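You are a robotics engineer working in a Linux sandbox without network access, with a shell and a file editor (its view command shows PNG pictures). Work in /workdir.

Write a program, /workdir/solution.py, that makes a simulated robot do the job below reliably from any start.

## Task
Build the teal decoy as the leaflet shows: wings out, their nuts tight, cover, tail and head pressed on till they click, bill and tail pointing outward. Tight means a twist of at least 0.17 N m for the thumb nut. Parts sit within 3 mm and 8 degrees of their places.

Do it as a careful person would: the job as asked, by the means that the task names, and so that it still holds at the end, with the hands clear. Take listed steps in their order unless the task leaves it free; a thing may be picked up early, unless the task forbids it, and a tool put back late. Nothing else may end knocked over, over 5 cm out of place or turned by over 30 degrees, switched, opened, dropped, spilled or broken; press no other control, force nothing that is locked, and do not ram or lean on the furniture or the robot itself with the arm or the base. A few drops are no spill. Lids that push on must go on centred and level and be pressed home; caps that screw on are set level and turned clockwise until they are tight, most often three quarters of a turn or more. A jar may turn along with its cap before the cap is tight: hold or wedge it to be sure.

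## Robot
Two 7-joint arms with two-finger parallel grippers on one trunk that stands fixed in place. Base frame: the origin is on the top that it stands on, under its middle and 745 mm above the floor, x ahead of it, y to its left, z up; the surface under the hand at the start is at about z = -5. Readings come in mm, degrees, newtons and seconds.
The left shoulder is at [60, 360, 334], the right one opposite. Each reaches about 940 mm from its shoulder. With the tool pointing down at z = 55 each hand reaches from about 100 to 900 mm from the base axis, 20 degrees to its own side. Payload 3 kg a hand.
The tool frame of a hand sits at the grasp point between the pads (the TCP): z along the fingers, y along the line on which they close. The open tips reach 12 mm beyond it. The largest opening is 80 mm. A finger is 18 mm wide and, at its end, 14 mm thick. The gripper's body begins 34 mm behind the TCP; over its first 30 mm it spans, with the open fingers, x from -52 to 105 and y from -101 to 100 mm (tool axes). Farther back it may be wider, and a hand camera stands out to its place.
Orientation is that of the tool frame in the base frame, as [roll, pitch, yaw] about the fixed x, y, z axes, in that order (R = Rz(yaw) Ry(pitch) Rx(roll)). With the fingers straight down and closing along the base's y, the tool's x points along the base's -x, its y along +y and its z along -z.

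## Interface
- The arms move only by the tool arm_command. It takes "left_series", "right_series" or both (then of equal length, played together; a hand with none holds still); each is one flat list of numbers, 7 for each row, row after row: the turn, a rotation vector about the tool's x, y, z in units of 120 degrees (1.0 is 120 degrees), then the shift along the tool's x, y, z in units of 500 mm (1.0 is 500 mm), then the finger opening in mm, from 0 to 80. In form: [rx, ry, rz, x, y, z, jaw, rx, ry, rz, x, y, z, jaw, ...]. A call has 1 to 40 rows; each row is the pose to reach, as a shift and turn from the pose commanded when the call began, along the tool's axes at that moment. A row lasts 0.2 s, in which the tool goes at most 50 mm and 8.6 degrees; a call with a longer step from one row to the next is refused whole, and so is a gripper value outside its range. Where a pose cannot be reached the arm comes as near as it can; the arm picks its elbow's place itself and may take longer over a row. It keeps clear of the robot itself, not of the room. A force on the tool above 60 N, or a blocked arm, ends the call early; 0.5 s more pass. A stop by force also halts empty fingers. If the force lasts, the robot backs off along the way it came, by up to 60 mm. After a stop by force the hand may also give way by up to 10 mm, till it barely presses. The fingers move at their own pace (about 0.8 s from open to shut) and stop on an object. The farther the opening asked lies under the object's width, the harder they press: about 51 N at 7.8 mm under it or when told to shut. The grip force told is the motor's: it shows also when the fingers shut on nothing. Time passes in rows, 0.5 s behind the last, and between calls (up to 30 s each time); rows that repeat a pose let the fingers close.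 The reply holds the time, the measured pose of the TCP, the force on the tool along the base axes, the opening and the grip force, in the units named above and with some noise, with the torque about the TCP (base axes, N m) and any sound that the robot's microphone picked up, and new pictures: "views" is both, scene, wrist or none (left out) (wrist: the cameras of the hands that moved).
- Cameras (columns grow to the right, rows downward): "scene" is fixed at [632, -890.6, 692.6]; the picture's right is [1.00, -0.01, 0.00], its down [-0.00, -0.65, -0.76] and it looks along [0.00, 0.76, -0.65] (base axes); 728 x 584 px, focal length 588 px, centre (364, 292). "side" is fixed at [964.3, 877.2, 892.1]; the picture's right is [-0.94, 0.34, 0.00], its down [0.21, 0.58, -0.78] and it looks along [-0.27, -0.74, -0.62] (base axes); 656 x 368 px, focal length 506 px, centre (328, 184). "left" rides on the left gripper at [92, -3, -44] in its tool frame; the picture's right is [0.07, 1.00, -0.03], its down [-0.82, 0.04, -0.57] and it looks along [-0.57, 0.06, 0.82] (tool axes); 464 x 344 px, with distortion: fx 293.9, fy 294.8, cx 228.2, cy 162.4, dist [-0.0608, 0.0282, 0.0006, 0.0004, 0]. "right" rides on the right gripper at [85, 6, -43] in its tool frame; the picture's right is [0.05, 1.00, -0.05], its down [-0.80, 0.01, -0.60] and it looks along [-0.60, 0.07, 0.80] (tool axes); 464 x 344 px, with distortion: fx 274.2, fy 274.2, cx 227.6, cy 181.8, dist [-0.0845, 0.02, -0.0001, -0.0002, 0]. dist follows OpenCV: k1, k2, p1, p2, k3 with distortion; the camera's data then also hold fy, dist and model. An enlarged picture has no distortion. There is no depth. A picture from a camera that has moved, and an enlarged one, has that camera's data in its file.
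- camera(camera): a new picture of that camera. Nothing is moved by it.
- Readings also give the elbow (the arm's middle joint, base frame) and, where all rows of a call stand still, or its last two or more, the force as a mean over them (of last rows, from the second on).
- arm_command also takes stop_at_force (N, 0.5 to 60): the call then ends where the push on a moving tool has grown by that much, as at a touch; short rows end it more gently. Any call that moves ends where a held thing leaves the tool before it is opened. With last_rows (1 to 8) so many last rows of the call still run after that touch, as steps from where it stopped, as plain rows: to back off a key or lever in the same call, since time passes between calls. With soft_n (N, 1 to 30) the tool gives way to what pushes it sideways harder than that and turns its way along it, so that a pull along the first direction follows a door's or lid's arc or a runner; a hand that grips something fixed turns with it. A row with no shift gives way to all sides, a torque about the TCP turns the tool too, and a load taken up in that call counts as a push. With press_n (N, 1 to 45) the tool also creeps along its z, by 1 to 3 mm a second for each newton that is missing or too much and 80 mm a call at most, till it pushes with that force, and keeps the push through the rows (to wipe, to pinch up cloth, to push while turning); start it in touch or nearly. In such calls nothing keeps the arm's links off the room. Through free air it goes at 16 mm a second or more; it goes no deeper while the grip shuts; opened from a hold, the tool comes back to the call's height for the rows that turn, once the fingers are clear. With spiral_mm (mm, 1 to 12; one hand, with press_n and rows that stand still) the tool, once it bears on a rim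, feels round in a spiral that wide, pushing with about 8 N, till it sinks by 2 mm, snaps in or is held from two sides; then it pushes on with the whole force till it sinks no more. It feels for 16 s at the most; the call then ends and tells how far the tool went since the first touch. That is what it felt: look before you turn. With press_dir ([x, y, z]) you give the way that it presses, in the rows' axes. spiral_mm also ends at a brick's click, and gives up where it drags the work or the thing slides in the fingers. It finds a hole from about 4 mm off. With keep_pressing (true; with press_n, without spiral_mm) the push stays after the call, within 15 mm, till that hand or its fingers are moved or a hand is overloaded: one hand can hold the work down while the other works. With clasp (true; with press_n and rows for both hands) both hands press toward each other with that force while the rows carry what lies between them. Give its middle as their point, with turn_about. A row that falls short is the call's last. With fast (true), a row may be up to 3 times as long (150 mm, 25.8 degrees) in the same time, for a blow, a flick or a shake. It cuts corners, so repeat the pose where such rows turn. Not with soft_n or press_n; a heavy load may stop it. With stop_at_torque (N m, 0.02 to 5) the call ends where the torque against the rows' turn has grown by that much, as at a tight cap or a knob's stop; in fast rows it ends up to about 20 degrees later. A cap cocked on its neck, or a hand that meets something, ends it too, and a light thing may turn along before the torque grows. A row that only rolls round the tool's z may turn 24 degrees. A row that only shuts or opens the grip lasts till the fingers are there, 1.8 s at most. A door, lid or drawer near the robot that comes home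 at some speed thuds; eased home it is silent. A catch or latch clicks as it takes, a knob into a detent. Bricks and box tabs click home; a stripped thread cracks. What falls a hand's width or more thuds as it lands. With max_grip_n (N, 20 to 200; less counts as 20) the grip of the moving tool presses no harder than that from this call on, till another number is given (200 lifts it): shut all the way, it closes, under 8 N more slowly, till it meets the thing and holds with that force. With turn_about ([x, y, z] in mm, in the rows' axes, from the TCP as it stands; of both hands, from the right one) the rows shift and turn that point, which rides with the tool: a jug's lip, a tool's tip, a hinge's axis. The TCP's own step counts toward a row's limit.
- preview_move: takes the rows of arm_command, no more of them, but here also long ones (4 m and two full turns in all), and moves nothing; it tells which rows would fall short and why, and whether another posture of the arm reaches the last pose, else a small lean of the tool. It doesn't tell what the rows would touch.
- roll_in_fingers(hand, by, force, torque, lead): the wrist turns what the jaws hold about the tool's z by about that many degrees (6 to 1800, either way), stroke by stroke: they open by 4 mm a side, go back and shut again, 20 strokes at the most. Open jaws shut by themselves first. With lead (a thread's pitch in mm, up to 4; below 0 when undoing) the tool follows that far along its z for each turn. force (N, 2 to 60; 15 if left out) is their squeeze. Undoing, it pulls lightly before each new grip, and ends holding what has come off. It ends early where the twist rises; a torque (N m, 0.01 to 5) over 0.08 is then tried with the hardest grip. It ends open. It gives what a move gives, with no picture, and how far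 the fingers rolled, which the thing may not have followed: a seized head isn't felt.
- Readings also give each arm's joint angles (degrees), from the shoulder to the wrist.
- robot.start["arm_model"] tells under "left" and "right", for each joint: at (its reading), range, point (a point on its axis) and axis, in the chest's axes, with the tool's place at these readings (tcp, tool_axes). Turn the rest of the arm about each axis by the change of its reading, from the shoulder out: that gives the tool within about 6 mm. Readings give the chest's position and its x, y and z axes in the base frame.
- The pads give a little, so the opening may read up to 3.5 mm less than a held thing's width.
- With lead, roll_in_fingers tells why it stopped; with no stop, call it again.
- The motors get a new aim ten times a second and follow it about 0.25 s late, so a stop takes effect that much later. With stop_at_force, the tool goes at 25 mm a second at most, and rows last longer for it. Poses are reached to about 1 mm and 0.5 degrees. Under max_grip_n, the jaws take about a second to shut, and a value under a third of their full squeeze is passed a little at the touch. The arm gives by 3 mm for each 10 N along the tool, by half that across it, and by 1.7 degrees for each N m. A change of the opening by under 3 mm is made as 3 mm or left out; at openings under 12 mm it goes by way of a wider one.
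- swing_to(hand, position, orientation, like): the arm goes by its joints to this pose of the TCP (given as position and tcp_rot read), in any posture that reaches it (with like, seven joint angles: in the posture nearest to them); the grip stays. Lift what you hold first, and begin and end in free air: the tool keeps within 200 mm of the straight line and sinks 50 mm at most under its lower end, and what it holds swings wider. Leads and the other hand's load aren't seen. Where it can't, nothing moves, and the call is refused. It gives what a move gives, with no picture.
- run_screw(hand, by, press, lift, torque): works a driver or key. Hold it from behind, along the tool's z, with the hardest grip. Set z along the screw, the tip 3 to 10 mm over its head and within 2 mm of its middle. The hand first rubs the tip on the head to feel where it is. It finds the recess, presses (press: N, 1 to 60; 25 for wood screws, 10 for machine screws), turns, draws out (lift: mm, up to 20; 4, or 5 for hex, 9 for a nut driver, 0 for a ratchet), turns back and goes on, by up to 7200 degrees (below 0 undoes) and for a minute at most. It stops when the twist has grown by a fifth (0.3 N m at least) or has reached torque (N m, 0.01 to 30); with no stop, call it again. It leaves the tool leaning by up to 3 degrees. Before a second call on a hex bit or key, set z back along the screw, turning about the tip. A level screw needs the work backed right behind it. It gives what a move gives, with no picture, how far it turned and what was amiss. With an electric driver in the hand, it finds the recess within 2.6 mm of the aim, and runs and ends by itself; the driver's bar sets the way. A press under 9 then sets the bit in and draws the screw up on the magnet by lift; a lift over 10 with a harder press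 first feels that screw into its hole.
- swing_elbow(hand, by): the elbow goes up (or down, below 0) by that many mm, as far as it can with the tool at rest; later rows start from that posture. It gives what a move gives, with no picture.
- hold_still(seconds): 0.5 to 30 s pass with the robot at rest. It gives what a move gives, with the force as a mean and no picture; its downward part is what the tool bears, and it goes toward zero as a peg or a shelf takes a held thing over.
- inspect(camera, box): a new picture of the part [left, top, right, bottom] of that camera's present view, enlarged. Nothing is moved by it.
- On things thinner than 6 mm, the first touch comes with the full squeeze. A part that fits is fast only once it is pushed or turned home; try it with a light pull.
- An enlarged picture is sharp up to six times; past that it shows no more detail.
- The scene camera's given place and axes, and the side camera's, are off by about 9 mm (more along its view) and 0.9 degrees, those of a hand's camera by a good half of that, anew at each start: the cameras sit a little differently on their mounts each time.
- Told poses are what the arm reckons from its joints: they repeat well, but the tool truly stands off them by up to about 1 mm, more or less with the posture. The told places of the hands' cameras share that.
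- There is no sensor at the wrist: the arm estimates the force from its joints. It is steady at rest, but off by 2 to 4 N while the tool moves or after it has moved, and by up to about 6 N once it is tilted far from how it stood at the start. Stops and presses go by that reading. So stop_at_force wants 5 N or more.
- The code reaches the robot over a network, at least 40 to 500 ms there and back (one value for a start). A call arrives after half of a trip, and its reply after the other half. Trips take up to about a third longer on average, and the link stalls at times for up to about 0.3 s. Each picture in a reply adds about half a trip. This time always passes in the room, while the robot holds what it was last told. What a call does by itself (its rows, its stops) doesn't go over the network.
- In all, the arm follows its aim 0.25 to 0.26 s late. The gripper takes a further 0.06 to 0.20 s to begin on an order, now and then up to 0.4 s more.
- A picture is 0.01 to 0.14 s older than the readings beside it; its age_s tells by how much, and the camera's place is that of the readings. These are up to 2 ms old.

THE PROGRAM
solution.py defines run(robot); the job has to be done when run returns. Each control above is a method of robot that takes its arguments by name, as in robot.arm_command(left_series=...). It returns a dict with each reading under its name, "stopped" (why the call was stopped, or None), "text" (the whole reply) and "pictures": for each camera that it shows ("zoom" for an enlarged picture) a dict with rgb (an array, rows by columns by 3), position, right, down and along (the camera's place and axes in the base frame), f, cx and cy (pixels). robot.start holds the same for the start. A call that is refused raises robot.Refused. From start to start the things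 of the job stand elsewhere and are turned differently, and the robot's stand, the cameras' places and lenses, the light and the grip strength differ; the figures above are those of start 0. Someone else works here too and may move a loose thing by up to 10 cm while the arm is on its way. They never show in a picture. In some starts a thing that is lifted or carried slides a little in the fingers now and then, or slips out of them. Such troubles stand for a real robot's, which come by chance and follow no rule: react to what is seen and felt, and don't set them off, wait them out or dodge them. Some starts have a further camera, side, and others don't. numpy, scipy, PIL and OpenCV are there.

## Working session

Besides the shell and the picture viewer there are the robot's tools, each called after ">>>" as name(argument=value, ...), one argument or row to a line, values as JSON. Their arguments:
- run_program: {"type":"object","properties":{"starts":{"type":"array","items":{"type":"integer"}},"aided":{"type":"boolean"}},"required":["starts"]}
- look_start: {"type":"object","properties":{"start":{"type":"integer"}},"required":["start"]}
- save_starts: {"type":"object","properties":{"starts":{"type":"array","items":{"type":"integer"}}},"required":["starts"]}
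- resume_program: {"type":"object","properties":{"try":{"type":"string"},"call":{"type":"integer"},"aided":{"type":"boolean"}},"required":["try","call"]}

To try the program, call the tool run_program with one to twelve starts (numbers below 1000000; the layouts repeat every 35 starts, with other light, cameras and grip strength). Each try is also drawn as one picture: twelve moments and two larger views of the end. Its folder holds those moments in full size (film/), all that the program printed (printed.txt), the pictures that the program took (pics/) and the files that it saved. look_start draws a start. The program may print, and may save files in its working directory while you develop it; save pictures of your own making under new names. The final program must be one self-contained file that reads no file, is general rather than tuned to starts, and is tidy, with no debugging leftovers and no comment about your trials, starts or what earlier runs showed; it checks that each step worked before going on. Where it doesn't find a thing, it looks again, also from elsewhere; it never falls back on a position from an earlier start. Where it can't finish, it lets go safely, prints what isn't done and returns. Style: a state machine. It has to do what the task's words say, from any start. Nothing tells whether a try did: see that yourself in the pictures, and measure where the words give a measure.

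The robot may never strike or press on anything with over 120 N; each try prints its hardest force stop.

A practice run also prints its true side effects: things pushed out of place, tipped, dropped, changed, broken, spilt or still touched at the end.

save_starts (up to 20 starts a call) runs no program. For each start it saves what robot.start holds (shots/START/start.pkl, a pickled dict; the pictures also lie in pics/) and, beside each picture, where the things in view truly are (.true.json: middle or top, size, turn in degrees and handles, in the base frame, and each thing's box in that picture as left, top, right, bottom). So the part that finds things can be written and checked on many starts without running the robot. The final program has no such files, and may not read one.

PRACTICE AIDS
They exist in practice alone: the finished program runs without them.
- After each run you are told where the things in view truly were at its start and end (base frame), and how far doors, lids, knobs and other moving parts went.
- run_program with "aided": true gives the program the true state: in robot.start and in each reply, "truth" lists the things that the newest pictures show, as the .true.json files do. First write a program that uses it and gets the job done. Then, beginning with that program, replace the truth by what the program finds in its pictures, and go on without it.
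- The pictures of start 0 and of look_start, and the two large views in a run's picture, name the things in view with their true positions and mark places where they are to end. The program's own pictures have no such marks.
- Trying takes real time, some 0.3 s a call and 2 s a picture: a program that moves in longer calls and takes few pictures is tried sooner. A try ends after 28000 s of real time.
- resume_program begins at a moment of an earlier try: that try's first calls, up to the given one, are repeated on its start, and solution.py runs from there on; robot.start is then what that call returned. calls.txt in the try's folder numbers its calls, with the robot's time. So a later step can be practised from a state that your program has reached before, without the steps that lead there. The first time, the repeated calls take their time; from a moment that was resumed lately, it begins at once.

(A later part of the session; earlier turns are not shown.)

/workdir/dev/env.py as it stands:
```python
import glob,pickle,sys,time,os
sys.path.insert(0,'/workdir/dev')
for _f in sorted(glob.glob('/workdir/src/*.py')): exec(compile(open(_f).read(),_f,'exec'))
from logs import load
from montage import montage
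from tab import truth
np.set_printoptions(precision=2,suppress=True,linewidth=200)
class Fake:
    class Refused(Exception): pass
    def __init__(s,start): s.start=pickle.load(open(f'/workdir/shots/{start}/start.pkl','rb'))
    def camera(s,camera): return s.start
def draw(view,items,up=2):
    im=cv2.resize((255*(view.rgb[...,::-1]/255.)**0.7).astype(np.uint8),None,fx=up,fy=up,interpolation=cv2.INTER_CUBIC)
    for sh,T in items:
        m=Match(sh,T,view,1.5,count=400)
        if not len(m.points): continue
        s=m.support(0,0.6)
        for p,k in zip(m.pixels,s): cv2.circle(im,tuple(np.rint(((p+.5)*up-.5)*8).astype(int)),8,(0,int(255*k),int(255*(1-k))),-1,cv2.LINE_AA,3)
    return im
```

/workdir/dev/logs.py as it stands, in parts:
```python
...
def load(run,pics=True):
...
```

```bash
cd /workdir && cat src/h_job.py
```

```text
# ---------------------------------------------------------------- the state machine

State = enum.Enum('State', 'SURVEY CHOOSE EXAMINE PLAN SHOVE PICK HAND_OVER SET_ASIDE ALIGN SEAT PRESS SCREW TIGHTEN '
                           'CHECK REVIEW RECOVER SEARCH GIVE_UP DONE')
PATIENCE = 8   # troubles with one part before the job is given up
ROUNDS = 4     # tries at making a part fast once it is on its peg


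class Job:
    """Each state is the method of that name; it gives the next state or raises Trouble."""

    def __init__(self, robot):
        self.robot, self.rig = robot, Rig(robot)
        self.bench = self.rig.bench
        self.leaflet = carry(shift(345), leaflet_shape(90).skin(15))   # all that it may cover, until it is seen
        self.bench.fixtures = self.leaflet
        self.part, self.arm = None, None     # the part in work and the arm that puts it on
        self.holds, self.goal = [], None     # what is left of the plan, and the part's pose on the body
        self.aside = False                   # whether the part only goes to a free spot for now
        self.height, self.rounds = 0.0, 0    # how far the part has still to go down, and the tries at that
        self.troubles = collections.Counter()
        self.fumbles = 0                     # troubles since the part was picked up or put on
        self.not_there = []                  # where the part was looked for in vain

    def run(self):
        state = State.SURVEY
        while state is not State.DONE:
            try:
                state = getattr(self, state.name.lower())()
            except (Trouble, self.robot.Refused) as trouble:
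                print('Trouble:', trouble)
                self.troubles[self.part] += 1
                self.fumbles += 1
                state = State.RECOVER if self.troubles[self.part] <= PATIENCE else State.GIVE_UP

    def survey(self):
        """Finds the body, calibrates the cameras and the kit's size on it, and finds everything else."""
        rig, bench = self.rig, self.bench
        chart = self.chart()
        bench.body = chart.guesses(bench.hull, [Z], range(-20, 11, 6), 1 - footprint([]))[0]
        views, glances = chart.showing(carry(bench.body, circle(40)), 0.9), []
        for arm in rig.arms[::-1]:
            rig.park(bench.other(arm))
            views += rig.circle(arm, bench.hull, bench.body @ shift(z=20), carry(bench.body, rectangle(-80, 80, -40, 40, 10)),
                                ((330, 15), (170, 35), (240, 50), (320, 40), (180, 45)))
            rig.travel(arm, arm.vantage((220, 0, 100), 500, -150 * SIDE[arm.name], 50))
            glances.append(rig.view(arm))
        ways = [bench.body @ turn(Z, a) for a in (0, 180)]
        guess = max(ways, key=lambda T: sum(fit(bench.hull, T, [v], spread(6, 6, 0.5, 2), 14)[1] for v in views))
        bench.body, merit, scale = calibrate(bench.hull, guess, views)
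        print('   calibrated %.2f %.3f' % (merit, scale), bench.body[:3, 3])  # DEV
        if merit < 0.5:
            for arm in rig.arms:
                arm.mount[:] = np.eye(4)
            raise Trouble('the body is not found')
        bench.hull, bench.parts, bench.table = bench.hull.scaled(scale), kit(scale), bench.body[2, 3] - DECK * scale
        T, merit, _ = max((fit(leaflet_shape(), shift(290, y, bench.table) @ turn(Z, yaw), glances, spread(30, 1, 1, 6), 30)
                           for y in range(-80, 81, 40) for yaw in (-10, 0, 10)), key=lambda f: f[1])
        if merit > 0.55:
            self.leaflet = carry(T, leaflet_shape(5).skin(10))
        self.find_parts(Chart(chart.views, bench.table))
        return State.CHOOSE

    def chart(self):
        """Scans the table, from other stations after each trouble."""
        aside = (0, 0, 15, -15, 30)[self.troubles[self.part] % 5]
        return Chart([view for arm in self.rig.arms for view in self.rig.scan(arm, aside)], self.bench.table)

    def find_parts(self, chart):
        """Finds the loose parts, the large ones first; the one in work may have fallen anywhere and any way up."""
        bench = self.bench
        loose = sorted((p for p in bench.parts if not p.mounted), key=lambda p: (p is self.part, -p.shape.radius))
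        levels = [bench.table, bench.table + BOARD]
        for part in loose:
            part.pose = None
        for part in loose:
            things = bench.things()
            vain = footprint([(Shape([ellipsoid([8, 8, 8])]), frame(point)) for point in self.not_there if part is self.part])
            found = chart.find(part, part.ups, levels, things, 1 - (footprint(things) | vain))
            if found[1] < 0.55 and part is self.part:
                odd = chart.find(part, part.any_ups, levels, things, 1 - (footprint(things[:1]) | vain))
                aboard = chart.find(part, part.any_ups, [bench.body[2, 3] + 4], things, footprint(things[:1]) & ~vain)
                found = max(found, odd, aboard, key=lambda f: f[1])
            part.pose = found[0] if found[1] > 0.36 else None
            print('   found', part.name, '%.2f' % found[1], carry(found[0], part.shape.middle), '%.0f' % lean(found[0][:3, 2]))  # DEV
        boards, bench.spots = chart.ground(bench.things())
        bench.fixtures = np.vstack([self.leaflet, boards])

    def wings_to_come(self):
        bench = self.bench
        return [carry(bench.body @ p.goals[0], p.shape.skin()) for p in bench.parts[:bench.parts.index(self.part)]
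                if 'wing' in p.name and not p.mounted]

    def choose(self):
        """Takes up the next part, or first one that the next wing would cover."""
        bench = self.bench
        waiting = [part for part in bench.parts if not part.mounted]
        if not waiting:
            return State.REVIEW
        self.aside = True
        for self.part in waiting[1:] if 'wing' in waiting[0].name else ():
            pose, wings = self.part.pose, self.wings_to_come()
            if pose is not None and not bench.plan(self.part, pose, wings) and bench.plan_aside(self.part, pose, wings):
                return State.EXAMINE
        self.part, self.aside = waiting[0], False
        if self.part.pose is None:
            self.not_there = []
            raise Trouble(f'the {self.part.name} is not found')
        return State.EXAMINE

    def examine(self):
        """Looks at the part closely from two sides, or three, to learn just how it lies."""
        rig, part, views = self.rig, self.part, []
        arm, T = rig.free_arm(part.pose[:3, 3]), part.pose
        arm.jaw = 80
        for view in rig.circle(arm, part.shape, T, carry(T, part.shape.corners), ((200, 35), (200, 45), (200, 40))):
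            views.append(view)
            if len(views) > 1:
                T, merit = fit_part(part, T, views, self.bench.things(part.shape))
                print('   examined %.2f' % merit, carry(T, part.shape.middle), '%.1f' % lean(T[:3, 2]))  # DEV
                if merit > (0.6 if len(views) == 2 else 0.5):
                    part.pose, self.not_there = T, []
                    return State.PLAN
        self.not_there.append(carry(part.pose, part.shape.middle))
        raise Trouble(f'the {part.name} is not where it was')

    def plan(self):
        """Chooses the holds that bring the part to its place or, failing that, to a better spot."""
        bench, part = self.bench, self.part
        pose = None if bench.holder(part) else part.pose
        direct = not self.aside and bench.plan(part, pose)
        detour = not direct and bench.plan_aside(part, pose, self.wings_to_come())
        self.holds, self.aside = direct or detour or bench.plan(part, pose, handovers=2), bool(detour)
        if self.holds:
            print('   plan', self.aside, [(h.arm.name, round(h.cost, 1), round(h.room, 1), None if h.pose is None else round(lean(-(h.pose @ h.grasp.pose)[:3, 2]))) for h in self.holds])  # DEV
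            return self.onward() if pose is None else State.PICK
        if pose is None:
            raise Trouble(f'there is no way to go on with the {part.name} in the hand')
        neighbour = not bench.picks(part, pose) and bench.in_the_way(part)
        if not neighbour:
            return State.SHOVE
        self.part, self.aside = neighbour, True
        return State.EXAMINE

    def shove(self):
        """Shoves a part that the hands cannot get round out into the open."""
        rig, part = self.rig, self.part
        shove = self.bench.plan_shove(part)
        self.troubles[part] += 1
        if not shove or self.troubles[part] > PATIENCE:
            raise Trouble(f'there is no way to handle the {part.name}')
        arm, above, behind, end = shove
        rig.make_room(arm, behind[:3, 3])
        arm.grip(0)
        rig.travel(arm, above)
        if arm.feel(behind, 6) < 6:
            arm.feel(shift(z=1) @ end @ invert(behind) @ arm.pose, 6, step=4)
        arm.glide(frame(8 * unit((behind - end)[:3, 3]) + 10 * Z) @ arm.pose)
        return State.RECOVER

    def onward(self):
        """The state for the next hold of the plan, now that the present one is taken."""
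        del self.holds[0]
        return State.HAND_OVER if len(self.holds) > 1 else State.SET_ASIDE if self.aside else State.ALIGN

    def pick(self):
        """Takes the part up, after a last look from just above it."""
        rig, bench, part, (_, arm, grasp, pose, room) = self.rig, self.bench, self.part, self.holds[0]
        grasp.cost += 1
        rig.make_room(arm, pose[:3, 3])
        arm.jaw = min(80, grasp.width + 6 + min(room, 10))
        rig.travel(arm, pose @ grasp.pose @ shift(z=-STANDOFF))
        view = rig.look(arm, carry(pose, part.shape.corners))
        T, merit, _ = fit(part.shape, pose, [view], spread(1.5, 0.3, 0.2, 1), 4, bench.things(part.shape))
        print('   last look %.2f' % merit, twist_between(pose, T) * [1, 1, 1, 57, 57, 57])  # DEV
        if merit < 0.45:
            raise Trouble(f'the {part.name} is not where it was')
        rig.take(arm, part, grasp, T)
        self.arm, self.fumbles = arm, 0
        covered = bench.lies_under(part, T, [carry(B, shape.skin(8)) for shape, B in bench.things(part.shape)])
        rig.lift(arm, arm.pose @ shift(z=-70) if covered else shift(z=30) @ arm.pose @ shift(z=-15))
        return self.onward()

    def hand_over(self):
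        """Passes the part to the other hand, which takes it from another side."""
        rig, part, (_, taker, grasp, pose, _) = self.rig, self.part, self.holds[0]
        giver = self.bench.holder(part)
        rig.park(taker)
        rig.travel(giver, pose @ giver.grasp.pose)
        taker.jaw = grasp.width + 10
        rig.travel(taker, pose @ grasp.pose @ shift(z=-70))
        T = rig.gauge(part, False)
        if room_between(giver.grasp, grasp) < 0.5:
            raise Trouble(f'the {part.name} has slid in the fingers')
        rig.take(taker, part, grasp, T)
        rig.let_go(giver, 70)
        rig.park(giver)
        return self.onward()

    def set_aside(self):
        """Puts the part down on a free spot."""
        rig, part, (_, arm, grasp, pose, _) = self.rig, self.part, self.holds[0]
        rig.make_room(arm, pose[:3, 3])
        target = pose @ grasp.pose
        rig.travel(arm, shift(z=30) @ target)
        if arm.feel(shift(z=-BOARD - 10) @ target, 6) < 2:
            arm.glide(shift(z=30) @ target)
            self.bench.spots[cdist(self.bench.spots[:, :2], [pose[:2, 3]])[:, 0] < 80, 3] = 0
            raise Trouble(f'nothing bears the {part.name} there')
        part.pose = arm.pose @ invert(grasp.pose)
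        rig.let_go(arm)
        self.troubles[part] += 1
        return State.CHOOSE if self.troubles[part] <= PATIENCE else State.GIVE_UP

    def align(self):
        """Holds the part just over its place, as both cameras see it."""
        rig, bench, part, (_, arm, grasp, pose, _) = self.rig, self.bench, self.part, self.holds[0]
        self.arm, self.goal = arm, invert(bench.body) @ pose
        rig.make_room(arm, pose[:3, 3], 300)
        hover = shift(z=part.depth + 28) @ pose
        rig.travel(arm, hover @ arm.grasp.pose)
        bench.other(arm).jaw = 80
        rig.face(bench.other(arm), part.shape, hover, 330, 65 - 10 * (self.fumbles % 3), [arm.pose @ arm.camera])
        rig.gauge(part, True)
        if max(gap(grasp.pose, arm.grasp.pose)) > 2 and not bench.seats(part, [(arm, arm.grasp)]):
            raise Trouble(f'the {part.name} has slid in the fingers')
        arm.glide(shift(z=part.depth + 24) @ bench.body @ self.goal @ arm.grasp.pose)
        return State.SEAT

    def seated(self):
        """The tool's pose with the part home."""
        return self.bench.body @ self.goal @ self.arm.grasp.pose

    def seat(self):
        """Lowers the part into its pocket or onto its peg, by feel."""
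        rig, part, arm, target = self.rig, self.part, self.arm, self.seated()
        enough = 2 if part.fastening == 'rest' else part.depth - 1.8
        arm.heard, tare = '', arm.force
        self.height = rig.lower(arm, target, enough)
        if self.height >= enough:
            rig.lift(arm, shift(z=part.depth + 24 - self.height) @ arm.pose)
            raise Trouble(f'the {part.name} does not go into its place')
        if part.fastening == 'screw':
            rig.park(self.bench.other(arm))
        part.pose, part.mounted, self.fumbles, self.rounds = self.bench.body @ self.goal, True, 0, 0
        if part.fastening == 'screw':
            return State.SCREW
        for _ in range(6):
            if arm.pose[2, 3] > target[2, 3] + 3:
                arm.push(16, tare, target)
        rig.let_go(arm)
        return State.PRESS if part.fastening == 'click' else State.CHECK

    def press(self):
        """Presses on top of the part with the shut fingers until it clicks."""
        rig, part, arm = self.rig, self.part, self.arm
        skin = part.shape.skin(1.5)
        crown = (skin[np.linalg.norm(skin[:, :2], axis=1) < 8, 2].max() + TIP) * Z
        home = frame(carry(self.bench.body @ self.goal, crown))
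        above = shift(*carry(part.pose, crown)[:2], home[2, 3] + 22) @ turn(Z, heading(arm.pose[:3, 1]) - 90)
        arm.jaw = 0
        rig.travel(arm, *[above @ turn(Z, a) @ turn(Y, 180) for a in (0, 45, -45, 180)])
        tare = arm.force
        short = arm.feel(shift(z=-27) @ frame(above[:3, 3], arm.pose[:3, :3])) - 5
        print('   top at %.1f' % short)  # DEV
        for newtons in (10, 18, 26, 34, 42, 48, 54, 54, 54, 54, 54):
            arm.push(newtons, tare, home)
            print('   press', arm.force - tare, arm.pose[:3, 3] - home[:3, 3])  # DEV
            part.fast = 'snap' in arm.heard or 'click' in arm.heard
            if part.fast or arm.force[2] - tare[2] > 52 or gap(arm.pose, home)[0] > part.depth + 2:
                break
        arm.glide(shift(z=STANDOFF) @ arm.pose)
        return State.CHECK

    def straddle(self):
        """Brings an open hand over the nut on its stud; gives the poses in which the other could wedge."""
        hold, wedges = self.bench.plan_twist(self.part)
        if not hold:
            raise Trouble(f'the {self.part.name} is out of reach')
        self.arm, self.goal = hold.arm, self.part.goals[0]
        self.arm.grasp, self.arm.jaw = hold.grasp, hold.grasp.width + 12
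        self.rig.park(self.bench.other(self.arm))
        self.rig.travel(self.arm, shift(z=30) @ self.seated())
        return wedges

    def screw(self):
        """Runs the nut down its stud with a light grip; one turn is added for the thread to catch."""
        if not self.arm.part:
            self.straddle()
            self.arm.feel(shift(z=self.height) @ self.seated(), step=4)
        arm, turns = self.arm, self.height / PITCH + 1
        arm.part = None
        for _ in range(8):
            reply = arm.call('roll_in_fingers', hand=arm.name, by=min(360 * turns, 1800), force=18, lead=PITCH)
            turns -= reply['fingers rolled'] / 360
            print('   turns %.1f' % turns, arm.pose[:3, 3] - self.seated()[:3, 3])  # DEV
            arm.jaw = arm.width
            if reply['stopped'] or turns < 0.1:
                break
            arm.glide(frame(self.seated()[:3, 3] + max(turns - 1.5, 0) * PITCH * Z, arm.pose[:3, :3]))
        arm.glide(shift(z=STANDOFF) @ arm.pose)
        return State.CHECK

    def tighten(self):
        """Twists the nut with the full grip and measures the twist, while the other hand wedges the decoy."""
        wedges = self.straddle()
        arm, other, part = self.arm, self.bench.other(self.arm), self.part
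        other.grip(0)
        wedging = next(filter(None, (self.bench.route(other, T @ shift(z=-30)) for T in wedges)), None)
        print('   wedged', bool(wedging))  # DEV
        if wedging:
            other.sweep(wedging)
            other.feel(wedging[-1] @ shift(z=30), 6, step=4)
        arm.feel(self.seated(), step=4)
        start, tare = arm.pose, arm.force
        arm.grip(0)
        twist = arm.wrench(TIGHT + 0.14, 0 if wedging else 6, tare) if abs(arm.width - arm.grasp.width) < 4 else 0
        arm.grip(arm.grasp.width + 12)
        if wedging:
            other.glide(other.pose @ shift(z=-30))
            self.rig.park(other)
        arm.glide(shift(z=STANDOFF) @ frame(start[:3, 3], arm.pose[:3, :3]))
        print(f'The {part.name} took a twist of {twist:.2f} N m.')
        part.fast, self.height = twist > TIGHT + 0.04, 0.0
        return State.CHECK if twist > TIGHT / 2 else State.SCREW

    def check(self):
        """Makes sure by eye that the part sits in its place, and has it pressed or turned on until it is fast."""
        part, body = self.part, self.bench.body
        seen = self.rig.sight_mounted(self.arm, part, 40 - 12 * (self.fumbles % 3))
        self.goal = min(part.goals, key=lambda goal: gap(body @ goal, part.pose)[1])
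        self.height, angle = gap(self.bench.body @ self.goal, part.pose)
        if seen and self.height < 2.5 and angle < 7 and (part.fast or self.rounds == ROUNDS):
            return State.CHOOSE
        if not seen or part.fastening == 'rest' or self.height > part.depth + 2 or angle > 20:
            part.mounted = self.fumbles < 2
            raise Trouble(f'the {part.name} is not seen in its place')
        self.rounds += 1
        if self.rounds > ROUNDS:
            return State.GIVE_UP
        return State.PRESS if part.fastening == 'click' else State.SCREW if self.height > 1.5 else State.TIGHTEN

    def review(self):
        """Takes the hands away from the finished decoy."""
        for arm in self.rig.arms:
            self.rig.park(arm)
        doubts = [part.name for part in self.bench.parts if not part.fast]
        print('In place, but not found to be fast: ' + ', '.join(doubts) if doubts else 'The decoy is built.')
        return State.DONE

    def recover(self):
        """After any trouble: finds the body anew, and goes on with the part if it is still in a hand."""
        rig, bench = self.rig, self.bench
        if not bench.parts:
            return State.SURVEY
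        for arm in rig.arms:
            arm.confirm_hold()
            if not arm.part and arm.width > arm.jaw + 3:
                arm.grip(arm.width + 10)
        arm = rig.free_arm(bench.body[:3, 3])
        rig.park(arm)
        arm.jaw = 80
        shape = bench.assembly()[0]
        views = list(rig.circle(arm, shape, bench.body, carry(bench.body, circle(200)), ((400, 15), (400, 30), (400, 30))))
        guesses = [bench.body] + Chart(views, bench.table).guesses(shape, [Z], [bench.table], 1 - footprint([]), 3)
        fits = [fit(shape, T @ turn(Z, a), views, spread(4, 0.5, 0.05, 2), 8, count=500) for T in guesses for a in (0, 180)]
        T, merit, _ = max(fits, key=lambda f: f[1])
        print('   body anew', np.array([f[1] for f in fits]), twist_between(bench.body, T) * [1, 1, 1, 57, 57, 57])  # DEV
        if merit < 0.35:
            raise Trouble('the body is not found')
        bench.move_body(T)
        if not bench.holder(self.part):
            return State.CHECK if self.part.mounted else State.SEARCH
        self.aside = self.aside or self.fumbles > 2
        return State.PLAN

    def search(self):
        """Looks the table over again."""
        self.find_parts(self.chart())
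        return State.CHOOSE

    def give_up(self):
        """Puts down what is held, takes the hands away and tells what is left to do."""
        print('Not done:', ', '.join(p.name for p in self.bench.parts or kit(1) if p is self.part or not p.mounted))
        for arm in self.rig.arms:
            try:
                self.rig.park(arm)
                if arm.part:
                    arm.feel(shift(z=self.bench.table - arm.pose[2, 3]) @ arm.pose, 6, step=5)
                    self.rig.let_go(arm, 120)
            except (Trouble, self.robot.Refused) as trouble:
                print('Trouble:', trouble)
        return State.DONE


def run(robot):
    Job(robot).run()
```

```bash
cd /workdir && cat src/e_bench.py
```

```text
# ---------------------------------------------------------------- what stands where, and plans

# An arm with a grasp on a part at some pose of the part, and the room that the hand has there.
Hold = collections.namedtuple('Hold', 'cost arm grasp pose room')
STANDOFF = 45.0
# The ways to hold the shut fingers for a touch, with their lowest edge on z = 0.
POINTERS = np.array([shift(z=abs(T[2, :2]) @ FINGER[0, 1, :2]) @ T @ shift(z=-TIP) for T in (
    turn(Z, bearing) @ turn(Y, 180 - slant) @ turn(Z, roll) for bearing in range(0, 360, 30)
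    for slant, roll in [(0, 0), *itertools.product((25, 45), range(0, 360, 90))])])


def resting(shape, up):
    """The pose of a shape that lies on z = 0 with that axis up and its middle over the origin."""
    axis = unit(np.cross(up, Z)) if abs(up[2]) < 0.999 else X
    T = turn(axis, lean(up)) @ frame(-shape.middle)
    return shift(z=-carry(T, shape.corners)[:, 2].min()) @ T


@functools.lru_cache(maxsize=None)
def room_between(first, second):
    """The room between two hands that come in to these grasps on one part."""
    return min(box_distance(hand_boxes(a.width + 10, a.width, swept=True),
                            carry(invert(a.pose) @ b.pose, hand_shape(round(b.width)).skin(10)), cap=15)
               for a, b in ((first, second), (second, first)))


class Bench:
    """What is known of the table top, and the moves that are possible on it."""

    def __init__(self, arms):
        self.arms = arms
        self.table, self.hull, self.body, self.parts = 0.0, body_shape(), None, []
        self.fixtures, self.spots = np.zeros((0, 3)), np.zeros((0, 4))

    def other(self, arm):
        return next(a for a in self.arms if a is not arm)

    def holder(self, part):
        return next((arm for arm in self.arms if arm.part is part), None)

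    def things(self, but=None):
        parts = [(p.shape, p.pose) for p in self.parts if not self.holder(p)]
        return [(shape, T) for shape, T in [(self.hull, self.body)] + parts if T is not None and shape is not but]

    def assembly(self, but=None):
        """The body with the parts that sit on it without play, as one shape; and the other parts on it."""
        mounted = [p for p in self.parts if p.mounted and p is not but]
        shapes = [p.shape.moved(invert(self.body) @ p.pose) for p in mounted if 'wing' not in p.name]
        return (Shape([piece for shape in [self.hull] + shapes for piece in shape.pieces]),
                [(p.shape, p.pose) for p in mounted if 'wing' in p.name])

    def move_body(self, T):
        for part in self.parts:
            if part.mounted:
                part.pose = T @ invert(self.body) @ part.pose
        self.body = T

    def obstacles(self, but=None, more=()):
        return np.vstack([self.fixtures, *more] + [carry(T, shape.skin()) for shape, T in self.things(but)])

    def room(self, arm, pose, joints, boxes, obstacles):
        """How far the boxes of a hand, and its arm, are from the obstacles and the table."""
        lowest = pose[2, 3] + (boxes * pose[2, :3]).min(1).sum(1).min()
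        middles, radii = arm.links(joints)
        lowest_link = (middles[:, 2] - radii).min()
        high = obstacles[obstacles[:, 2] > lowest_link - 40]
        return min(lowest - self.table, lowest_link - self.table, (cdist(high, middles) - radii).min(initial=40),
                   box_distance(boxes, carry(invert(pose), obstacles[obstacles[:, 2] > lowest - 40])))

    def route(self, arm, target):
        """Poses that take a hand and its load to the target, as low as is clear; None if there is no way."""
        start = arm.pose
        (first, last), strain = arm.solve([start, target])
        if np.isinf(strain[1]):
            return None
        first[6] = arm.joints[6] + wrap(first[6] - arm.joints[6])
        obstacles = self.obstacles(more=[self.other(arm).skin()])
        boxes = hand_boxes(max(arm.width, arm.jaw), arm.width if arm.part else min(arm.width, arm.jaw))
        if arm.part:
            solids = [carry(invert(arm.grasp.pose), s.rings.reshape(-1, 3)) for s in arm.part.shape.solids]
            boxes = np.concatenate([boxes, [(c.min(0), c.max(0)) for c in solids]])
        turning = arm.forward(np.linspace(first, last, 21))[0]
        angle = 20 * max(gap(A, B)[1] for A, B in zip(turning, turning[1:]))
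        count = int(1.6 * max(gap(start, target)[0] / ROW_MM, angle / ROW_DEGREES)) + 2
        shares = np.sin(np.linspace(0, np.pi / 2, count + 1))[:, None] ** 2
        crossing = arm.forward(first + shares * (last - first))[0]
        crossing[:, :3, 3] = start[:3, 3] + shares * (target[:3, 3] - start[:3, 3])
        crossing[0], crossing[-1] = start, target
        for floor in min(start[2, 3], target[2, 3]) + np.array([0, 25, 50, 80, 120, 170, 230, 300]):
            crossing[:, 2, 3] = np.maximum(crossing[:, 2, 3], floor)
            path = np.array([start, *line(start, crossing[0]), *crossing[1:], *line(crossing[-1], target)])
            joints, strain = arm.solve(path)
            way = np.r_[0, np.cumsum(np.linalg.norm(np.diff(path[:, :3, 3], axis=0), axis=1))]
            if np.isinf(strain[way > 60]).any() or abs(np.diff(joints[way > 60], axis=0)).max(initial=0) > 40:
                continue
            room = np.array([self.room(arm, T, q, boxes, obstacles) for T, q in zip(path, joints)])
            if (room > np.minimum(18, np.minimum(room[0] + way / 8, room[-1] + (way[-1] - way) / 8) - 3)).all():
                return list(path[1:])
        return None

    def vantages(self, arm, shape, T, distance, slant, unlike=()):
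        """Poses for a look at a thing, the best first: in reach, unhindered, and across the given cameras."""
        point, skin = carry(T, shape.middle), carry(T, shape.skin(8)[::1 + len(shape.skin(8)) // 60])
        poses = [arm.vantage(point, distance * farther, bearing, slant * share)
                 for farther, share in ((1, 1), (1.25, 0.6)) for bearing in range(0, 360, 20)]
        other = self.other(arm)
        blockers = self.things(shape) + [(hand_shape(round(other.width)), other.pose)]
        obstacles = self.obstacles(more=[other.skin()])
        costs = {}
        for k, (pose, joints, strain) in enumerate(zip(poses, *arm.solve(poses))):
            if strain < np.inf and self.room(arm, pose, joints, hand_boxes(80, 0), obstacles) > 25:
                eye = (pose @ arm.camera)[:3, 3]
                hidden = np.any([s.hides(carry(invert(B), skin), carry(invert(B), eye)) for s, B in blockers], axis=0)
                alike = [unit((point - eye)[:2]) @ unit((point - C[:3, 3])[:2]) for C in unlike]
                costs[k] = (0.5 * strain + abs(joints - arm.joints).max() / 150 + 6 * hidden.mean() + 1.5 * (k >= 18)
                            + 2 * max([a * a + 0.6 * a for a in alike], default=0))
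        return [poses[k] for k in sorted(costs, key=costs.get)]

    def holds(self, pairs, poses, obstacles, steepest):
        """Each pair of arm and grasp that can get at the part, with the best of the part's poses for it."""
        found = {}
        for arm in self.arms:
            tries = [(grasp, pose, pose @ grasp.pose) for a, grasp in pairs if a is arm for pose in poses]
            tries = [(grasp, pose, T) for grasp, pose, T in tries if lean(-T[:3, 2]) < steepest]
            if not tries:
                continue
            joints, strain = arm.solve([T for _, _, T in tries])
            strain = np.maximum(strain, arm.solve([T @ shift(z=-STANDOFF) for _, _, T in tries])[1])
            costs = 0.6 * strain + [grasp.cost + 3 * (lean(-T[:3, 2]) / steepest) ** 1.5 for grasp, _, T in tries]
            for k in np.argsort(costs):
                grasp, pose, T = tries[k]
                if costs[k] < np.inf and (arm, grasp) not in found:
                    room = self.room(arm, T, joints[k], hand_boxes(grasp.width + 6, grasp.width, swept=True), obstacles)
                    if room > (0 if grasp is arm.grasp else 1):
                        found[arm, grasp] = Hold(costs[k] + 4 / (room + 1), arm, grasp, pose, room)
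        return sorted(found.values(), key=lambda hold: hold.cost)

    @staticmethod
    def lies_under(part, pose, clouds):
        overhead, skin = np.vstack([np.zeros((0, 3)), *clouds]), carry(pose, part.shape.skin(8))
        return cdist(overhead[overhead[:, 2] > skin[:, 2].max() + 10, :2], skin[:, :2]).min(initial=99) < 8

    def picks(self, part, pose, firm=False, more=()):
        """The ways to get hold of a part that lies at the pose, or the way that it is held."""
        if pose is None:
            arm = self.holder(part)
            return [Hold(0, arm, arm.grasp, None, 0)]
        if self.lies_under(part, pose, more):
            return []
        pairs = [(arm, grasp) for arm in self.arms for grasp in part.grasps if grasp.firm or not firm]
        return self.holds(pairs, [pose], self.obstacles(part.shape, more), 58)

    def seats(self, part, pairs, more=()):
        goals = [self.body @ goal for goal in part.goals]
        pairs = [(arm, grasp) for arm, grasp in pairs if grasp.firm]
        return self.holds(pairs, goals, self.obstacles(part.shape, more), 6 if part.fastening == 'screw' else 36)

    def meeting(self, giver, taker):
        """The taker's hold at the place in the air where both hands can be on the part; None if there is none."""
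        left, right = (h.grasp.pose for h in sorted((giver, taker), key=lambda hold: hold.arm.name))
        across = unit(right[:3, 2] - left[:3, 2])
        ahead = unit(np.cross(across, 0.01 * left[:3, 0] - right[:3, 2] - left[:3, 2]))
        level = invert(frame((left[:3, 3] + right[:3, 3]) / 2, np.c_[ahead, across, np.cross(ahead, across)]))
        poses = np.array([shift(x, 0, z) @ turn(Z, yaw) @ turn(X, roll) @ turn(Y, pitch) @ level
                          for x, z, yaw, roll, pitch in itertools.product(
                              (480, 560), (200, 260, 320), (-20, 0, 20), (-15, 0, 15), range(0, 360, 30))])
        solved = [(h, *h.arm.solve(poses @ h.grasp.pose @ shift(z=-back))) for h in (giver, taker) for back in (0, 70)]
        costs = 0.3 * sum(strain for _, _, strain in solved) + poses[:, 2, 3] / 200
        obstacles = self.obstacles()
        for k in np.argsort(costs)[:150]:
            if costs[k] < np.inf and all(self.room(h.arm, poses[k] @ h.grasp.pose, joints[k], hand_boxes(80, 0, True),
                                                   obstacles) > 30 for h, joints, _ in solved):
                return taker._replace(pose=poses[k])
        return None

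    def plan(self, part, pose, more=(), handovers=1):
        """Holds that bring a part to its place: the first one, those of any hand-overs, and that at the place."""
        picks = {(h.arm, h.grasp): h for h in self.picks(part, pose, True, more)}
        direct = [(picks[h.arm, h.grasp], h) for h in self.seats(part, picks, more)]
        if direct:
            return list(min(direct, key=lambda chain: chain[0].cost + chain[1].cost))
        picks = self.picks(part, pose, False, more)[:24]
        seats = [h for arm in self.arms if picks for h in self.seats(part, [(arm, g) for g in part.grasps], more)[:12]]
        once = ((a, b) for a in picks for b in seats if a.arm is not b.arm)
        twice = ((a, Hold(grasp.cost, self.other(a.arm), grasp, None, 0), b) for a in picks[:4]
                 for b in [h for h in seats if h.arm is a.arm][:3] for grasp in part.grasps[::3])
        for chains in (once, twice)[:handovers]:
            chains = [(chain, min(room_between(a.grasp, b.grasp) for a, b in zip(chain, chain[1:]))) for chain in chains]
            chains = [(sum(h.cost for h in chain) + 16 / (room + 2), chain) for chain, room in chains if room > 2]
            for _, chain in sorted(chains, key=lambda c: c[0])[:8]:
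                meetings = [self.meeting(a, b) for a, b in zip(chain, chain[1:])]
                if all(meetings):
                    return [chain[0], *meetings, chain[-1]]
        return None

    def plan_aside(self, part, pose, more=()):
        """Two holds that take a part to a free spot from where it can be mounted later."""
        picks = {(h.arm, grasp): h for h in self.picks(part, pose)[:12] for grasp in part.releases(h.grasp)}
        obstacles = self.obstacles(part.shape, more)
        standing = obstacles[obstacles[:, 2] > self.table + BOARD + 1][::3]
        nearest = max((T[:3, :3] @ up for T in part.twins for up in part.any_ups), key=lambda up: up @ part.pose[2, :3])
        rests = [turn(Z, yaw) @ resting(part.shape, up) for up in (nearest, Z) for yaw in range(0, 360, 45)]
        spots = self.spots[self.spots[:, 3] > min(part.shape.radius, 50), :3]
        room = cdist(spots[:, :2], standing[:, :2]).min(1) - part.shape.radius
        costs = np.where(room > 15, cdist(spots, [part.pose[:3, 3]])[:, 0] / 8 - np.minimum(room, 100), np.inf)
        for _ in range(6):
            if not picks or costs.min(initial=np.inf) == np.inf:
                break
            spot = spots[costs.argmin()]
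            costs[cdist(spots, [spot])[:, 0] < 70] = np.inf
            for hold in self.holds(picks, [frame(spot) @ T for T in rests], self.obstacles(part.shape), 58)[:3]:
                if self.plan(part, hold.pose, more):
                    return [picks[hold.arm, hold.grasp], hold]
        return None

    def in_the_way(self, part):
        """A loose neighbour that keeps the hands from the part, if there is one."""
        skin = carry(part.pose, part.shape.skin(8))
        for other in self.parts:
            pose = other.pose
            if other is part or other.mounted or pose is None or cdist(skin, carry(pose, other.shape.skin(8))).min() > 110:
                continue
            other.pose = None
            freed = self.picks(part, part.pose)
            other.pose = pose
            if freed and self.plan_aside(other, pose):
                return other
        return None

    def touch(self, arm, stations):
        """Poses of a shut hand, turned alike, for stations of a point, obstacles and the room needed there."""
        poses = [frame(point) @ POINTERS for point, _, _ in stations]
        joints, strains = zip(*map(arm.solve, poses))
        costs = np.max(strains, 0) + 2 * POINTERS[:, 2, 2]
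        for k in np.argsort(costs):
            if costs[k] < np.inf and all(self.room(arm, T[k], q[k], hand_boxes(0), obstacles) > needed
                                         for T, q, (_, obstacles, needed) in zip(poses, joints, stations)):
                yield [T[k] for T in poses]

    def plan_shove(self, part):
        """An arm and the poses with which its shut fingers shove a part out to where it can be taken."""
        skin, obstacles = carry(part.pose, part.shape.skin()), self.obstacles(part.shape)
        middle, tree = carry(part.pose, part.shape.middle), cKDTree(obstacles)
        flanks, ways = skin[skin[:, 2] > skin[:, 2].min() + 5], []
        for way, distance in itertools.product(circle(1, sides=24), (30, 60, 90, 120)):
            track = flanks[:, None] + np.outer(np.arange(10, distance + 1, 10), way)
            rubbing = (tree.query(track, distance_upper_bound=3)[0] < 3).sum() / len(flanks)
            if rubbing < 0.3 and cdist(self.spots[self.spots[:, 3] > 0, :2], [(middle + distance * way)[:2]]).min() < 30:
                ways.append((distance + 400 * rubbing, way, distance))
        for _, way, distance in sorted(ways, key=lambda w: w[0]):
            if not any(hold.room > 3 for hold in self.picks(part, frame((distance - 15) * way) @ part.pose)):
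                continue
            lane = skin[abs((skin - middle) @ np.cross(Z, way)) < 16]
            start = middle + (((lane - middle) @ way).min() - 20) * way - 3 * Z
            stations = [(start + z * Z, np.vstack([obstacles, skin]), 2) for z in (50, 25, 0)]
            stations += [(start + s * (distance + 8) * way, obstacles, 2) for s in (0.33, 0.67, 1)]
            for arm in sorted(self.arms, key=lambda a: -SIDE[a.name] * middle[1]):
                for above, _, behind, _, _, end in self.touch(arm, stations):
                    return arm, above, behind, end
        return None

    def wedges(self, arm, stroke):
        """Poses for shut fingers where the far wing would swing, were the other hand to turn the body along."""
        axis, obstacles = stroke[0][:3, 3], self.obstacles()
        busy = np.vstack([self.other(arm).skin(T) for T in (shift(z=30) @ stroke[0], *stroke)])
        wings = np.vstack([carry(T, shape.skin(1.5)) for shape, T in self.assembly()[1]]) - axis
        reach = np.linalg.norm(wings, axis=1)
        clockwise = unit(np.cross(wings[reach.argmax()], Z))
        for share in (0.85, 0.92):
            edge = max(wings[abs(reach - share * reach.max()) < 5], key=lambda point: point @ clockwise)
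            point = axis + edge + 20 * clockwise - 9 * Z
            yield from (pose for pose, _ in self.touch(arm, [(point, obstacles, 3), (point, busy, 22)]))

    def plan_twist(self, part):
        """A hold for turning a nut on its stud, if there is one, and poses for the other hand as a wedge."""
        pairs = [(arm, grasp) for arm in self.arms for grasp in part.grasps if grasp.firm]
        holds, best = self.holds(pairs, [self.body @ part.goals[0]], self.obstacles(part.shape), 6), None
        for hold in sorted(holds, key=lambda h: h.cost - SIDE[h.arm.name] * (h.pose - self.body)[1, 3] / 5):
            stroke = [hold.pose @ hold.grasp.pose @ turn(Z, a) for a in (0, STROKE / 2, STROKE)]
            if hold.arm.solve(stroke)[1].max() < np.inf:
                best, wedges = best or hold, list(itertools.islice(self.wedges(self.other(hold.arm), stroke), 6))
                if len(wedges) > 1:
                    return hold, wedges
        return best, []
```

```bash
cd /workdir && sed -n 95,125p runs/020_start12/calls.txt | cut -c1-260; grep -n "" runs/020_start12/out.txt | sed -n 1,90p | cut -c1-200; cat dev/logs.py dev/nuts.py dev/st.py
```

```text
95 273.4 s arm_command
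96 273.7 s inspect
97 274.8 s arm_command
98 278.0 s arm_command
99 279.8 s arm_command
100 281.0 s arm_command
101 287.8 s arm_command
102 292.6 s arm_command
103 292.9 s inspect
104 293.3 s inspect
105 294.7 s arm_command
106 301.2 s arm_command
107 302.8 s arm_command
108 304.0 s arm_command
109 308.8 s arm_command
110 320.0 s arm_command
111 320.3 s inspect
112 326.9 s arm_command
113 327.2 s inspect
114 335.5 s arm_command
115 339.2 s arm_command
116 344.9 s arm_command
117 345.2 s inspect
118 351.9 s arm_command
119 352.2 s inspect
120 358.1 s arm_command
121 358.4 s inspect
122 368.8 s arm_command
123 375.3 s arm_command
124 377.6 s swing_to
125 384.0 s arm_command
1:SURVEY   #2 t=0
2:   calibrated 0.70 1.025 [589.94  81.69  65.64]
3:   found right wing 0.75 [ 619.57 -297.23   13.71] 5
4:   found left wing 0.71 [ 562.31 -135.61   18.86] 0
5:   found cover 0.66 [557.94 342.39  24.12] 0
6:   found head 0.66 [474.85 314.73  44.49] 0
7:   found tail 0.71 [442.92 396.63  28.09] 1
8:   found battery 0.65 [639.53 303.48  40.45] 0
9:   found motor 0.61 [547.8  445.12  30.01] 1
10:   found receiver 0.56 [688.68 391.33  18.02] 180
11:   found right nut 0.63 [ 722.81 -158.64   19.74] 1
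12:   found left nut 0.41 [ 738.69 -320.28   12.44] 90
13:CHOOSE   #67 t=165
14:EXAMINE battery  #67 t=165
15:   examined 0.81 [639.35 303.29  40.79] 0.0
16:PLAN battery  #71 t=206
17:   plan False [('left', 0.3, 25.7, 0), ('left', 1.1, 3.3, 0)]
18:PICK battery  #71 t=206
19:   last look 0.83 [ 0.26  0.07  0.32 -0.    0.02  0.12]
20:   took 27.9 28.5 [-0.8 -0.2  0.5] [0.39 0.24]
21:   lifted [ 0.1 -0.4 -2.5]
22:ALIGN battery  #77 t=222
23:   body merit 0.60 [-0.05  0.22 -0.18  0.01 -0.01  0.01]
24:   body merit 0.68 [-0.2   0.47  0.59  0.01 -0.01  0.04]
25:   held merit 0.75 0.74 [ 0.17  0.13 -0.16  0.16 -0.03 -0.06]
26:SEAT battery  #82 t=232
27:      [83 arm_command] stopped in row 36 (left hand): the force on the tool changed by as much as was asked; the commanded pose now lies on the row's line, as far along as the tool got
28:   short -0.0 [-0.1 -0.5  0.7] [ 0.19  0.09 -0.01]
29:CHECK battery  #85 t=243
30:   body merit 0.71 [ 0.19 -0.09 -0.08  0.04 -0.01  0.02]
31:   body merit 0.69 [-0.24 -0.36 -0.3  -0.   -0.   -0.02]
32:   check 0.82 [ 0.35  0.21  0.05  0.37 -0.33 -0.06]
33:CHOOSE battery  #90 t=257
34:EXAMINE motor  #90 t=257
35:   examined 0.78 [547.04 443.52  35.12] 0.0
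36:PLAN motor  #94 t=269
37:   plan False [('left', 0.4, 25.1, 0), ('left', 1.3, 2.6, 0)]
38:PICK motor  #94 t=269
39:   last look 0.77 [ 0.21 -0.16 -0.29 -0.07  0.11  0.01]
40:   took 33.0 33.5 [-1.6 -0.8 -0.9] [0.86 0.46]
41:   lifted [ 0.5 -0.3  0.3]
42:ALIGN motor  #100 t=281
43:   body merit 0.56 [ 0.53 -0.02 -0.38 -0.01  0.    0.02]
44:   body merit 0.61 [-0.65  0.13  0.5   0.01 -0.01 -0.03]
45:   held merit 0.76 0.76 [ 0.25 -0.06 -0.82  0.11 -0.07 -0.14]
46:SEAT motor  #105 t=295
47:      [106 arm_command] stopped in row 29 (left hand): the force on the tool changed by as much as was asked; the commanded pose now lies on the row's line, as far along as the tool got
48:   short 0.6 [-1.7  1.   0.9] [ 0.41 -0.25  0.58]
49:CHECK motor  #108 t=304
50:   body merit 0.06 [ 1.07 -1.46  0.11  0.    0.    0.28]
51:   body merit 0.17 [-0.19  0.83  0.08  0.01  0.01  1.07]
52:Trouble: the body is not where it was
53:RECOVER motor  #113 t=327
54:   body anew [0.04 0.04 0.09 0.09 0.08 0.08 0.08 0.08] [ -33.71   21.03   -0.15    0.      0.08 -112.22]
55:Trouble: the body is not found
56:RECOVER motor  #121 t=358
57:   body anew [0.05 0.04 0.09 0.09 0.1  0.1  0.1  0.1 ] [  4.48 -10.39   0.06  -0.07   0.    66.22]
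58:Trouble: the body is not found
59:RECOVER motor  #130 t=400
60:   body anew [0.04 0.04 0.09 0.09 0.08 0.07 0.09 0.09] [  23.98  -21.11   -0.14    0.      0.08 -113.33]
61:Trouble: the body is not found
62:RECOVER motor  #139 t=439
63:   body anew [0.04 0.05 0.09 0.08 0.09 0.1  0.09 0.09] [ 23.09 -15.    -0.13  -0.08   0.01  60.98]
64:Trouble: the body is not found
65:RECOVER motor  #148 t=475
66:   body anew [0.04 0.04 0.09 0.08 0.1  0.09 0.09 0.09] [  23.43  -20.35   -0.16    0.      0.08 -113.33]
67:Trouble: the body is not found
68:RECOVER motor  #157 t=512
69:   body anew [0.04 0.04 0.09 0.09 0.09 0.09 0.1  0.1 ] [  4.64 -10.92  -0.3   -0.08   0.    67.1 ]
70:Trouble: the body is not found
71:RECOVER motor  #166 t=550
72:   body anew [0.04 0.04 0.09 0.09 0.08 0.07 0.09 0.09] [-36.57  22.08   0.16  -0.07   0.    68.67]
73:Trouble: the body is not found
74:RECOVER motor  #175 t=587
75:   body anew [0.04 0.05 0.09 0.08 0.09 0.1  0.09 0.08] [   2.64  -12.23   -0.25    0.      0.08 -111.3 ]
76:Trouble: the body is not found
77:GIVE_UP motor  #184 t=623
78:Not done: motor, receiver, cover, right wing, left wing, right nut, left nut, tail, head
import pickle,cv2,glob
def load(run,pics=True):
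    if isinstance(run,int): run=glob.glob(f'/workdir/runs/{run:03d}_*')[0]
    out=[]
    with open(run+'/log.pkl','rb') as f:
        while True:
            try: n,kw,r=pickle.load(f)
            except EOFError: break
            if pics:
                for v in r.get('pictures',{}).values(): v['rgb']=cv2.imdecode(v['rgb'],1)
            out.append((n,kw,r))
    return out
import sys,re; sys.path.insert(0,'dev')
from logs import load
import numpy as np
for run in sys.argv[1:]:
    L=[l for l in load('runs/'+run,False) if l[0]!='refused']; O=[(m[1],int(m[2])) for m in re.finditer(r'^([A-Z_]+) .*#(\d+)',open(f'runs/{run}/out.txt').read(),re.M)]
    for (s,a),(_,e) in zip(O,O[1:]):
        if s not in('SCREW','TIGHTEN'): continue
        out=[]
        for k in range(a+1,e+1):
            n,kw,r=L[k]; h=kw.get('hand') or ('left' if 'left_series' in kw else 'right')
            if n=='inspect' or 'truth' not in r: continue
            P=np.array(r[h+'_position']); B=[t for t in r['truth'] if 'body' in t['name']]; N=[t for t in r['truth'] if 'nut' in t['name']]
            if not B or not N: continue
            t=min(N,key=lambda t:np.linalg.norm(P-t['centre']))
            if np.linalg.norm(P-t['centre'])>100: continue
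            out.append('%d/%d:%.2f,%.0f'%((t['yaw']-B[0]['yaw'])%360,B[0]['yaw'],r[h+'_wrist_torque'][2],r[h+'_ft_force'][2]))
        print(run,s,' '.join(out))
from env import *
def restore(path):
    R=pickle.load(open(path,'rb')); run=os.path.dirname(path); L=load(run,False)
    class F:
        class Refused(Exception): pass
        start=pickle.load(open(run+'/log.pkl','rb'))[2]
        def camera(s,camera): return s.start
    for v in F.start['pictures'].values(): v['rgb']=cv2.imdecode(v['rgb'],1)
    job=Job(F()); b=job.bench
    b.body,b.table,b.hull,b.parts,b.fixtures,b.spots,job.leaflet=R['body'],R['table'],b.hull.scaled(R['scale']),kit(R['scale']),R['fixtures'],R['spots'],R['leaflet']
    for a,m in zip(b.arms,R['mounts']): a.mount[:]=m
    for p,(T,m) in zip(b.parts,R['parts']): p.pose,p.mounted=T,m
    for n,kw,r in [l for l in L[1:] if l[0]!='refused'][:R['n']]: b.arms[0].readings.update(r)
    return job,b,L
```

```bash
cd /workdir && cat > dev/t20.py <<'E'
import sys; sys.path.insert(0,'dev')
from logs import load
import numpy as np
L=[l for l in load('runs/'+sys.argv[1],False) if l[0]!='refused']
for k in range(int(sys.argv[2]),int(sys.argv[3])+1):
    n,kw,r=L[k]; h=kw.get('hand') or ('left' if 'left_series' in kw else 'right')
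    if n=='inspect': continue
    s=kw.get(h+'_series')
    print(k,n,h,'rows',len(s)//7 if s else kw,'jaw',round(s[-1],1) if s else None,'w',r[h+'_width'],'ff',r[h+'_finger_force'],r[h+'_position'],r[h+'_ft_force'],r[h+'_wrist_torque'],r.get('stopped'),r.get('heard'))
    if len(sys.argv)>4: print('    ',[(t['name'],t['centre'],t.get('yaw')) for t in r.get('truth',[]) if any(w in t['name'] for w in sys.argv[4:])])
E
python3 dev/t20.py 020_start12 83 85; python3 dev/t20.py 020_start12 105 112 body motor
```

```text
83 arm_command left rows 36 jaw 0.0 w 27.9 ff 36.9 [592.8, 53.7, 86.0] [-0.1, -0.5, 0.7] [-0.03, -0.1, 0.04] stopped in row 36 (left hand): the force on the tool changed by as much as was asked; the commanded pose now lies on the row's line, as far along as the tool got None
84 arm_command left rows 3 jaw 34.5 w 34.8 ff 0.0 [592.2, 54.1, 85.9] [0.5, -0.5, -0.2] [0.04, 0.03, 0.06] None None
85 arm_command left rows 2 jaw 34.5 w 34.8 ff 0.0 [592.1, 54.1, 130.9] [-0.6, -0.3, 0.9] [-0.03, -0.25, -0.06] None None
105 arm_command left rows 1 jaw 0.0 w 33.0 ff 36.8 [589.4, 90.2, 135.8] [-0.3, -0.5, -0.9] [0.1, -0.15, -0.02] None None
     [('teal decoy body', [590.0, 81.0, 49.0], 96.0), ('wing motor', [589.0, 90.0, 111.0], 96.0)]
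106 arm_command left rows 29 jaw 0.0 w 33.0 ff 37.2 [589.4, 89.6, 84.7] [-1.7, 1.0, 0.9] [-0.02, -0.08, 0.17] stopped in row 29 (left hand): the force on the tool changed by as much as was asked; the commanded pose now lies on the row's line, as far along as the tool got None
     [('teal decoy body', [590.0, 81.0, 49.0], 96.0), ('wing motor', [589.0, 89.0, 60.0], 96.0)]
107 arm_command left rows 3 jaw 39.5 w 36.0 ff 0.1 [588.6, 89.9, 84.5] [-0.6, 0.9, 0.0] [-0.03, -0.25, 0.19] None None
     [('teal decoy body', [589.0, 81.0, 49.0], 96.0), ('wing motor', [589.0, 90.0, 60.0], 96.0)]
108 arm_command left rows 2 jaw 39.5 w 36.0 ff 0.1 [587.9, 89.6, 122.9] [-1.0, -0.8, -17.1] [0.23, -0.15, 0.02] None None
     [('teal decoy body', [589.0, 81.0, 87.0], 96.0), ('wing motor', [588.0, 90.0, 98.0], 96.0)]
109 arm_command right rows 20 jaw 80.0 w 80.1 ff 0.0 [469.5, -540.6, 299.7] [0.4, 2.0, 0.4] [-0.16, 0.26, -0.01] None None
     [('teal decoy body', [589.0, 81.0, 88.0], 96.0), ('wing motor', [589.0, 89.0, 99.0], 96.0)]
110 arm_command left rows 7 jaw 80.0 w 36.0 ff 0.0 [584.8, 156.6, 205.8] [-0.6, 0.2, -16.6] [0.1, -0.23, 0.06] None None
     [('teal decoy body', [586.0, 147.0, 171.0], 104.0), ('wing motor', [585.0, 155.0, 181.0], 104.0)]
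112 arm_command left rows 25 jaw 80.0 w 36.0 ff 0.1 [690.1, 82.1, 183.6] [-1.7, -0.9, -16.0] [0.01, -0.57, -0.09] None None
     [('teal decoy body', [672.0, 82.0, 152.0], 4.0), ('wing motor', [683.0, 82.0, 160.0], 4.0)]
```

```bash
cd /workdir && ls runs/020_start12/pics | sed -n 40,70p; ls runs/020_start12/film
```

```text
028_zoom.png
029_zoom.json
029_zoom.png
030_zoom.json
030_zoom.png
032_zoom.json
032_zoom.png
033_zoom.json
033_zoom.png
035_zoom.json
035_zoom.png
036_zoom.json
036_zoom.png
038_zoom.json
038_zoom.png
039_zoom.json
039_zoom.png
040_zoom.json
040_zoom.png
042_zoom.json
042_zoom.png
045_zoom.json
045_zoom.png
048_zoom.json
048_zoom.png
050_zoom.json
050_zoom.png
053_zoom.json
053_zoom.png
056_zoom.json
056_zoom.png
00_0s.png
01_21s.png
02_50s.png
03_76s.png
04_105s.png
05_138s.png
06_214s.png
07_273s.png
08_345s.png
09_417s.png
10_528s.png
11_640s.png
```

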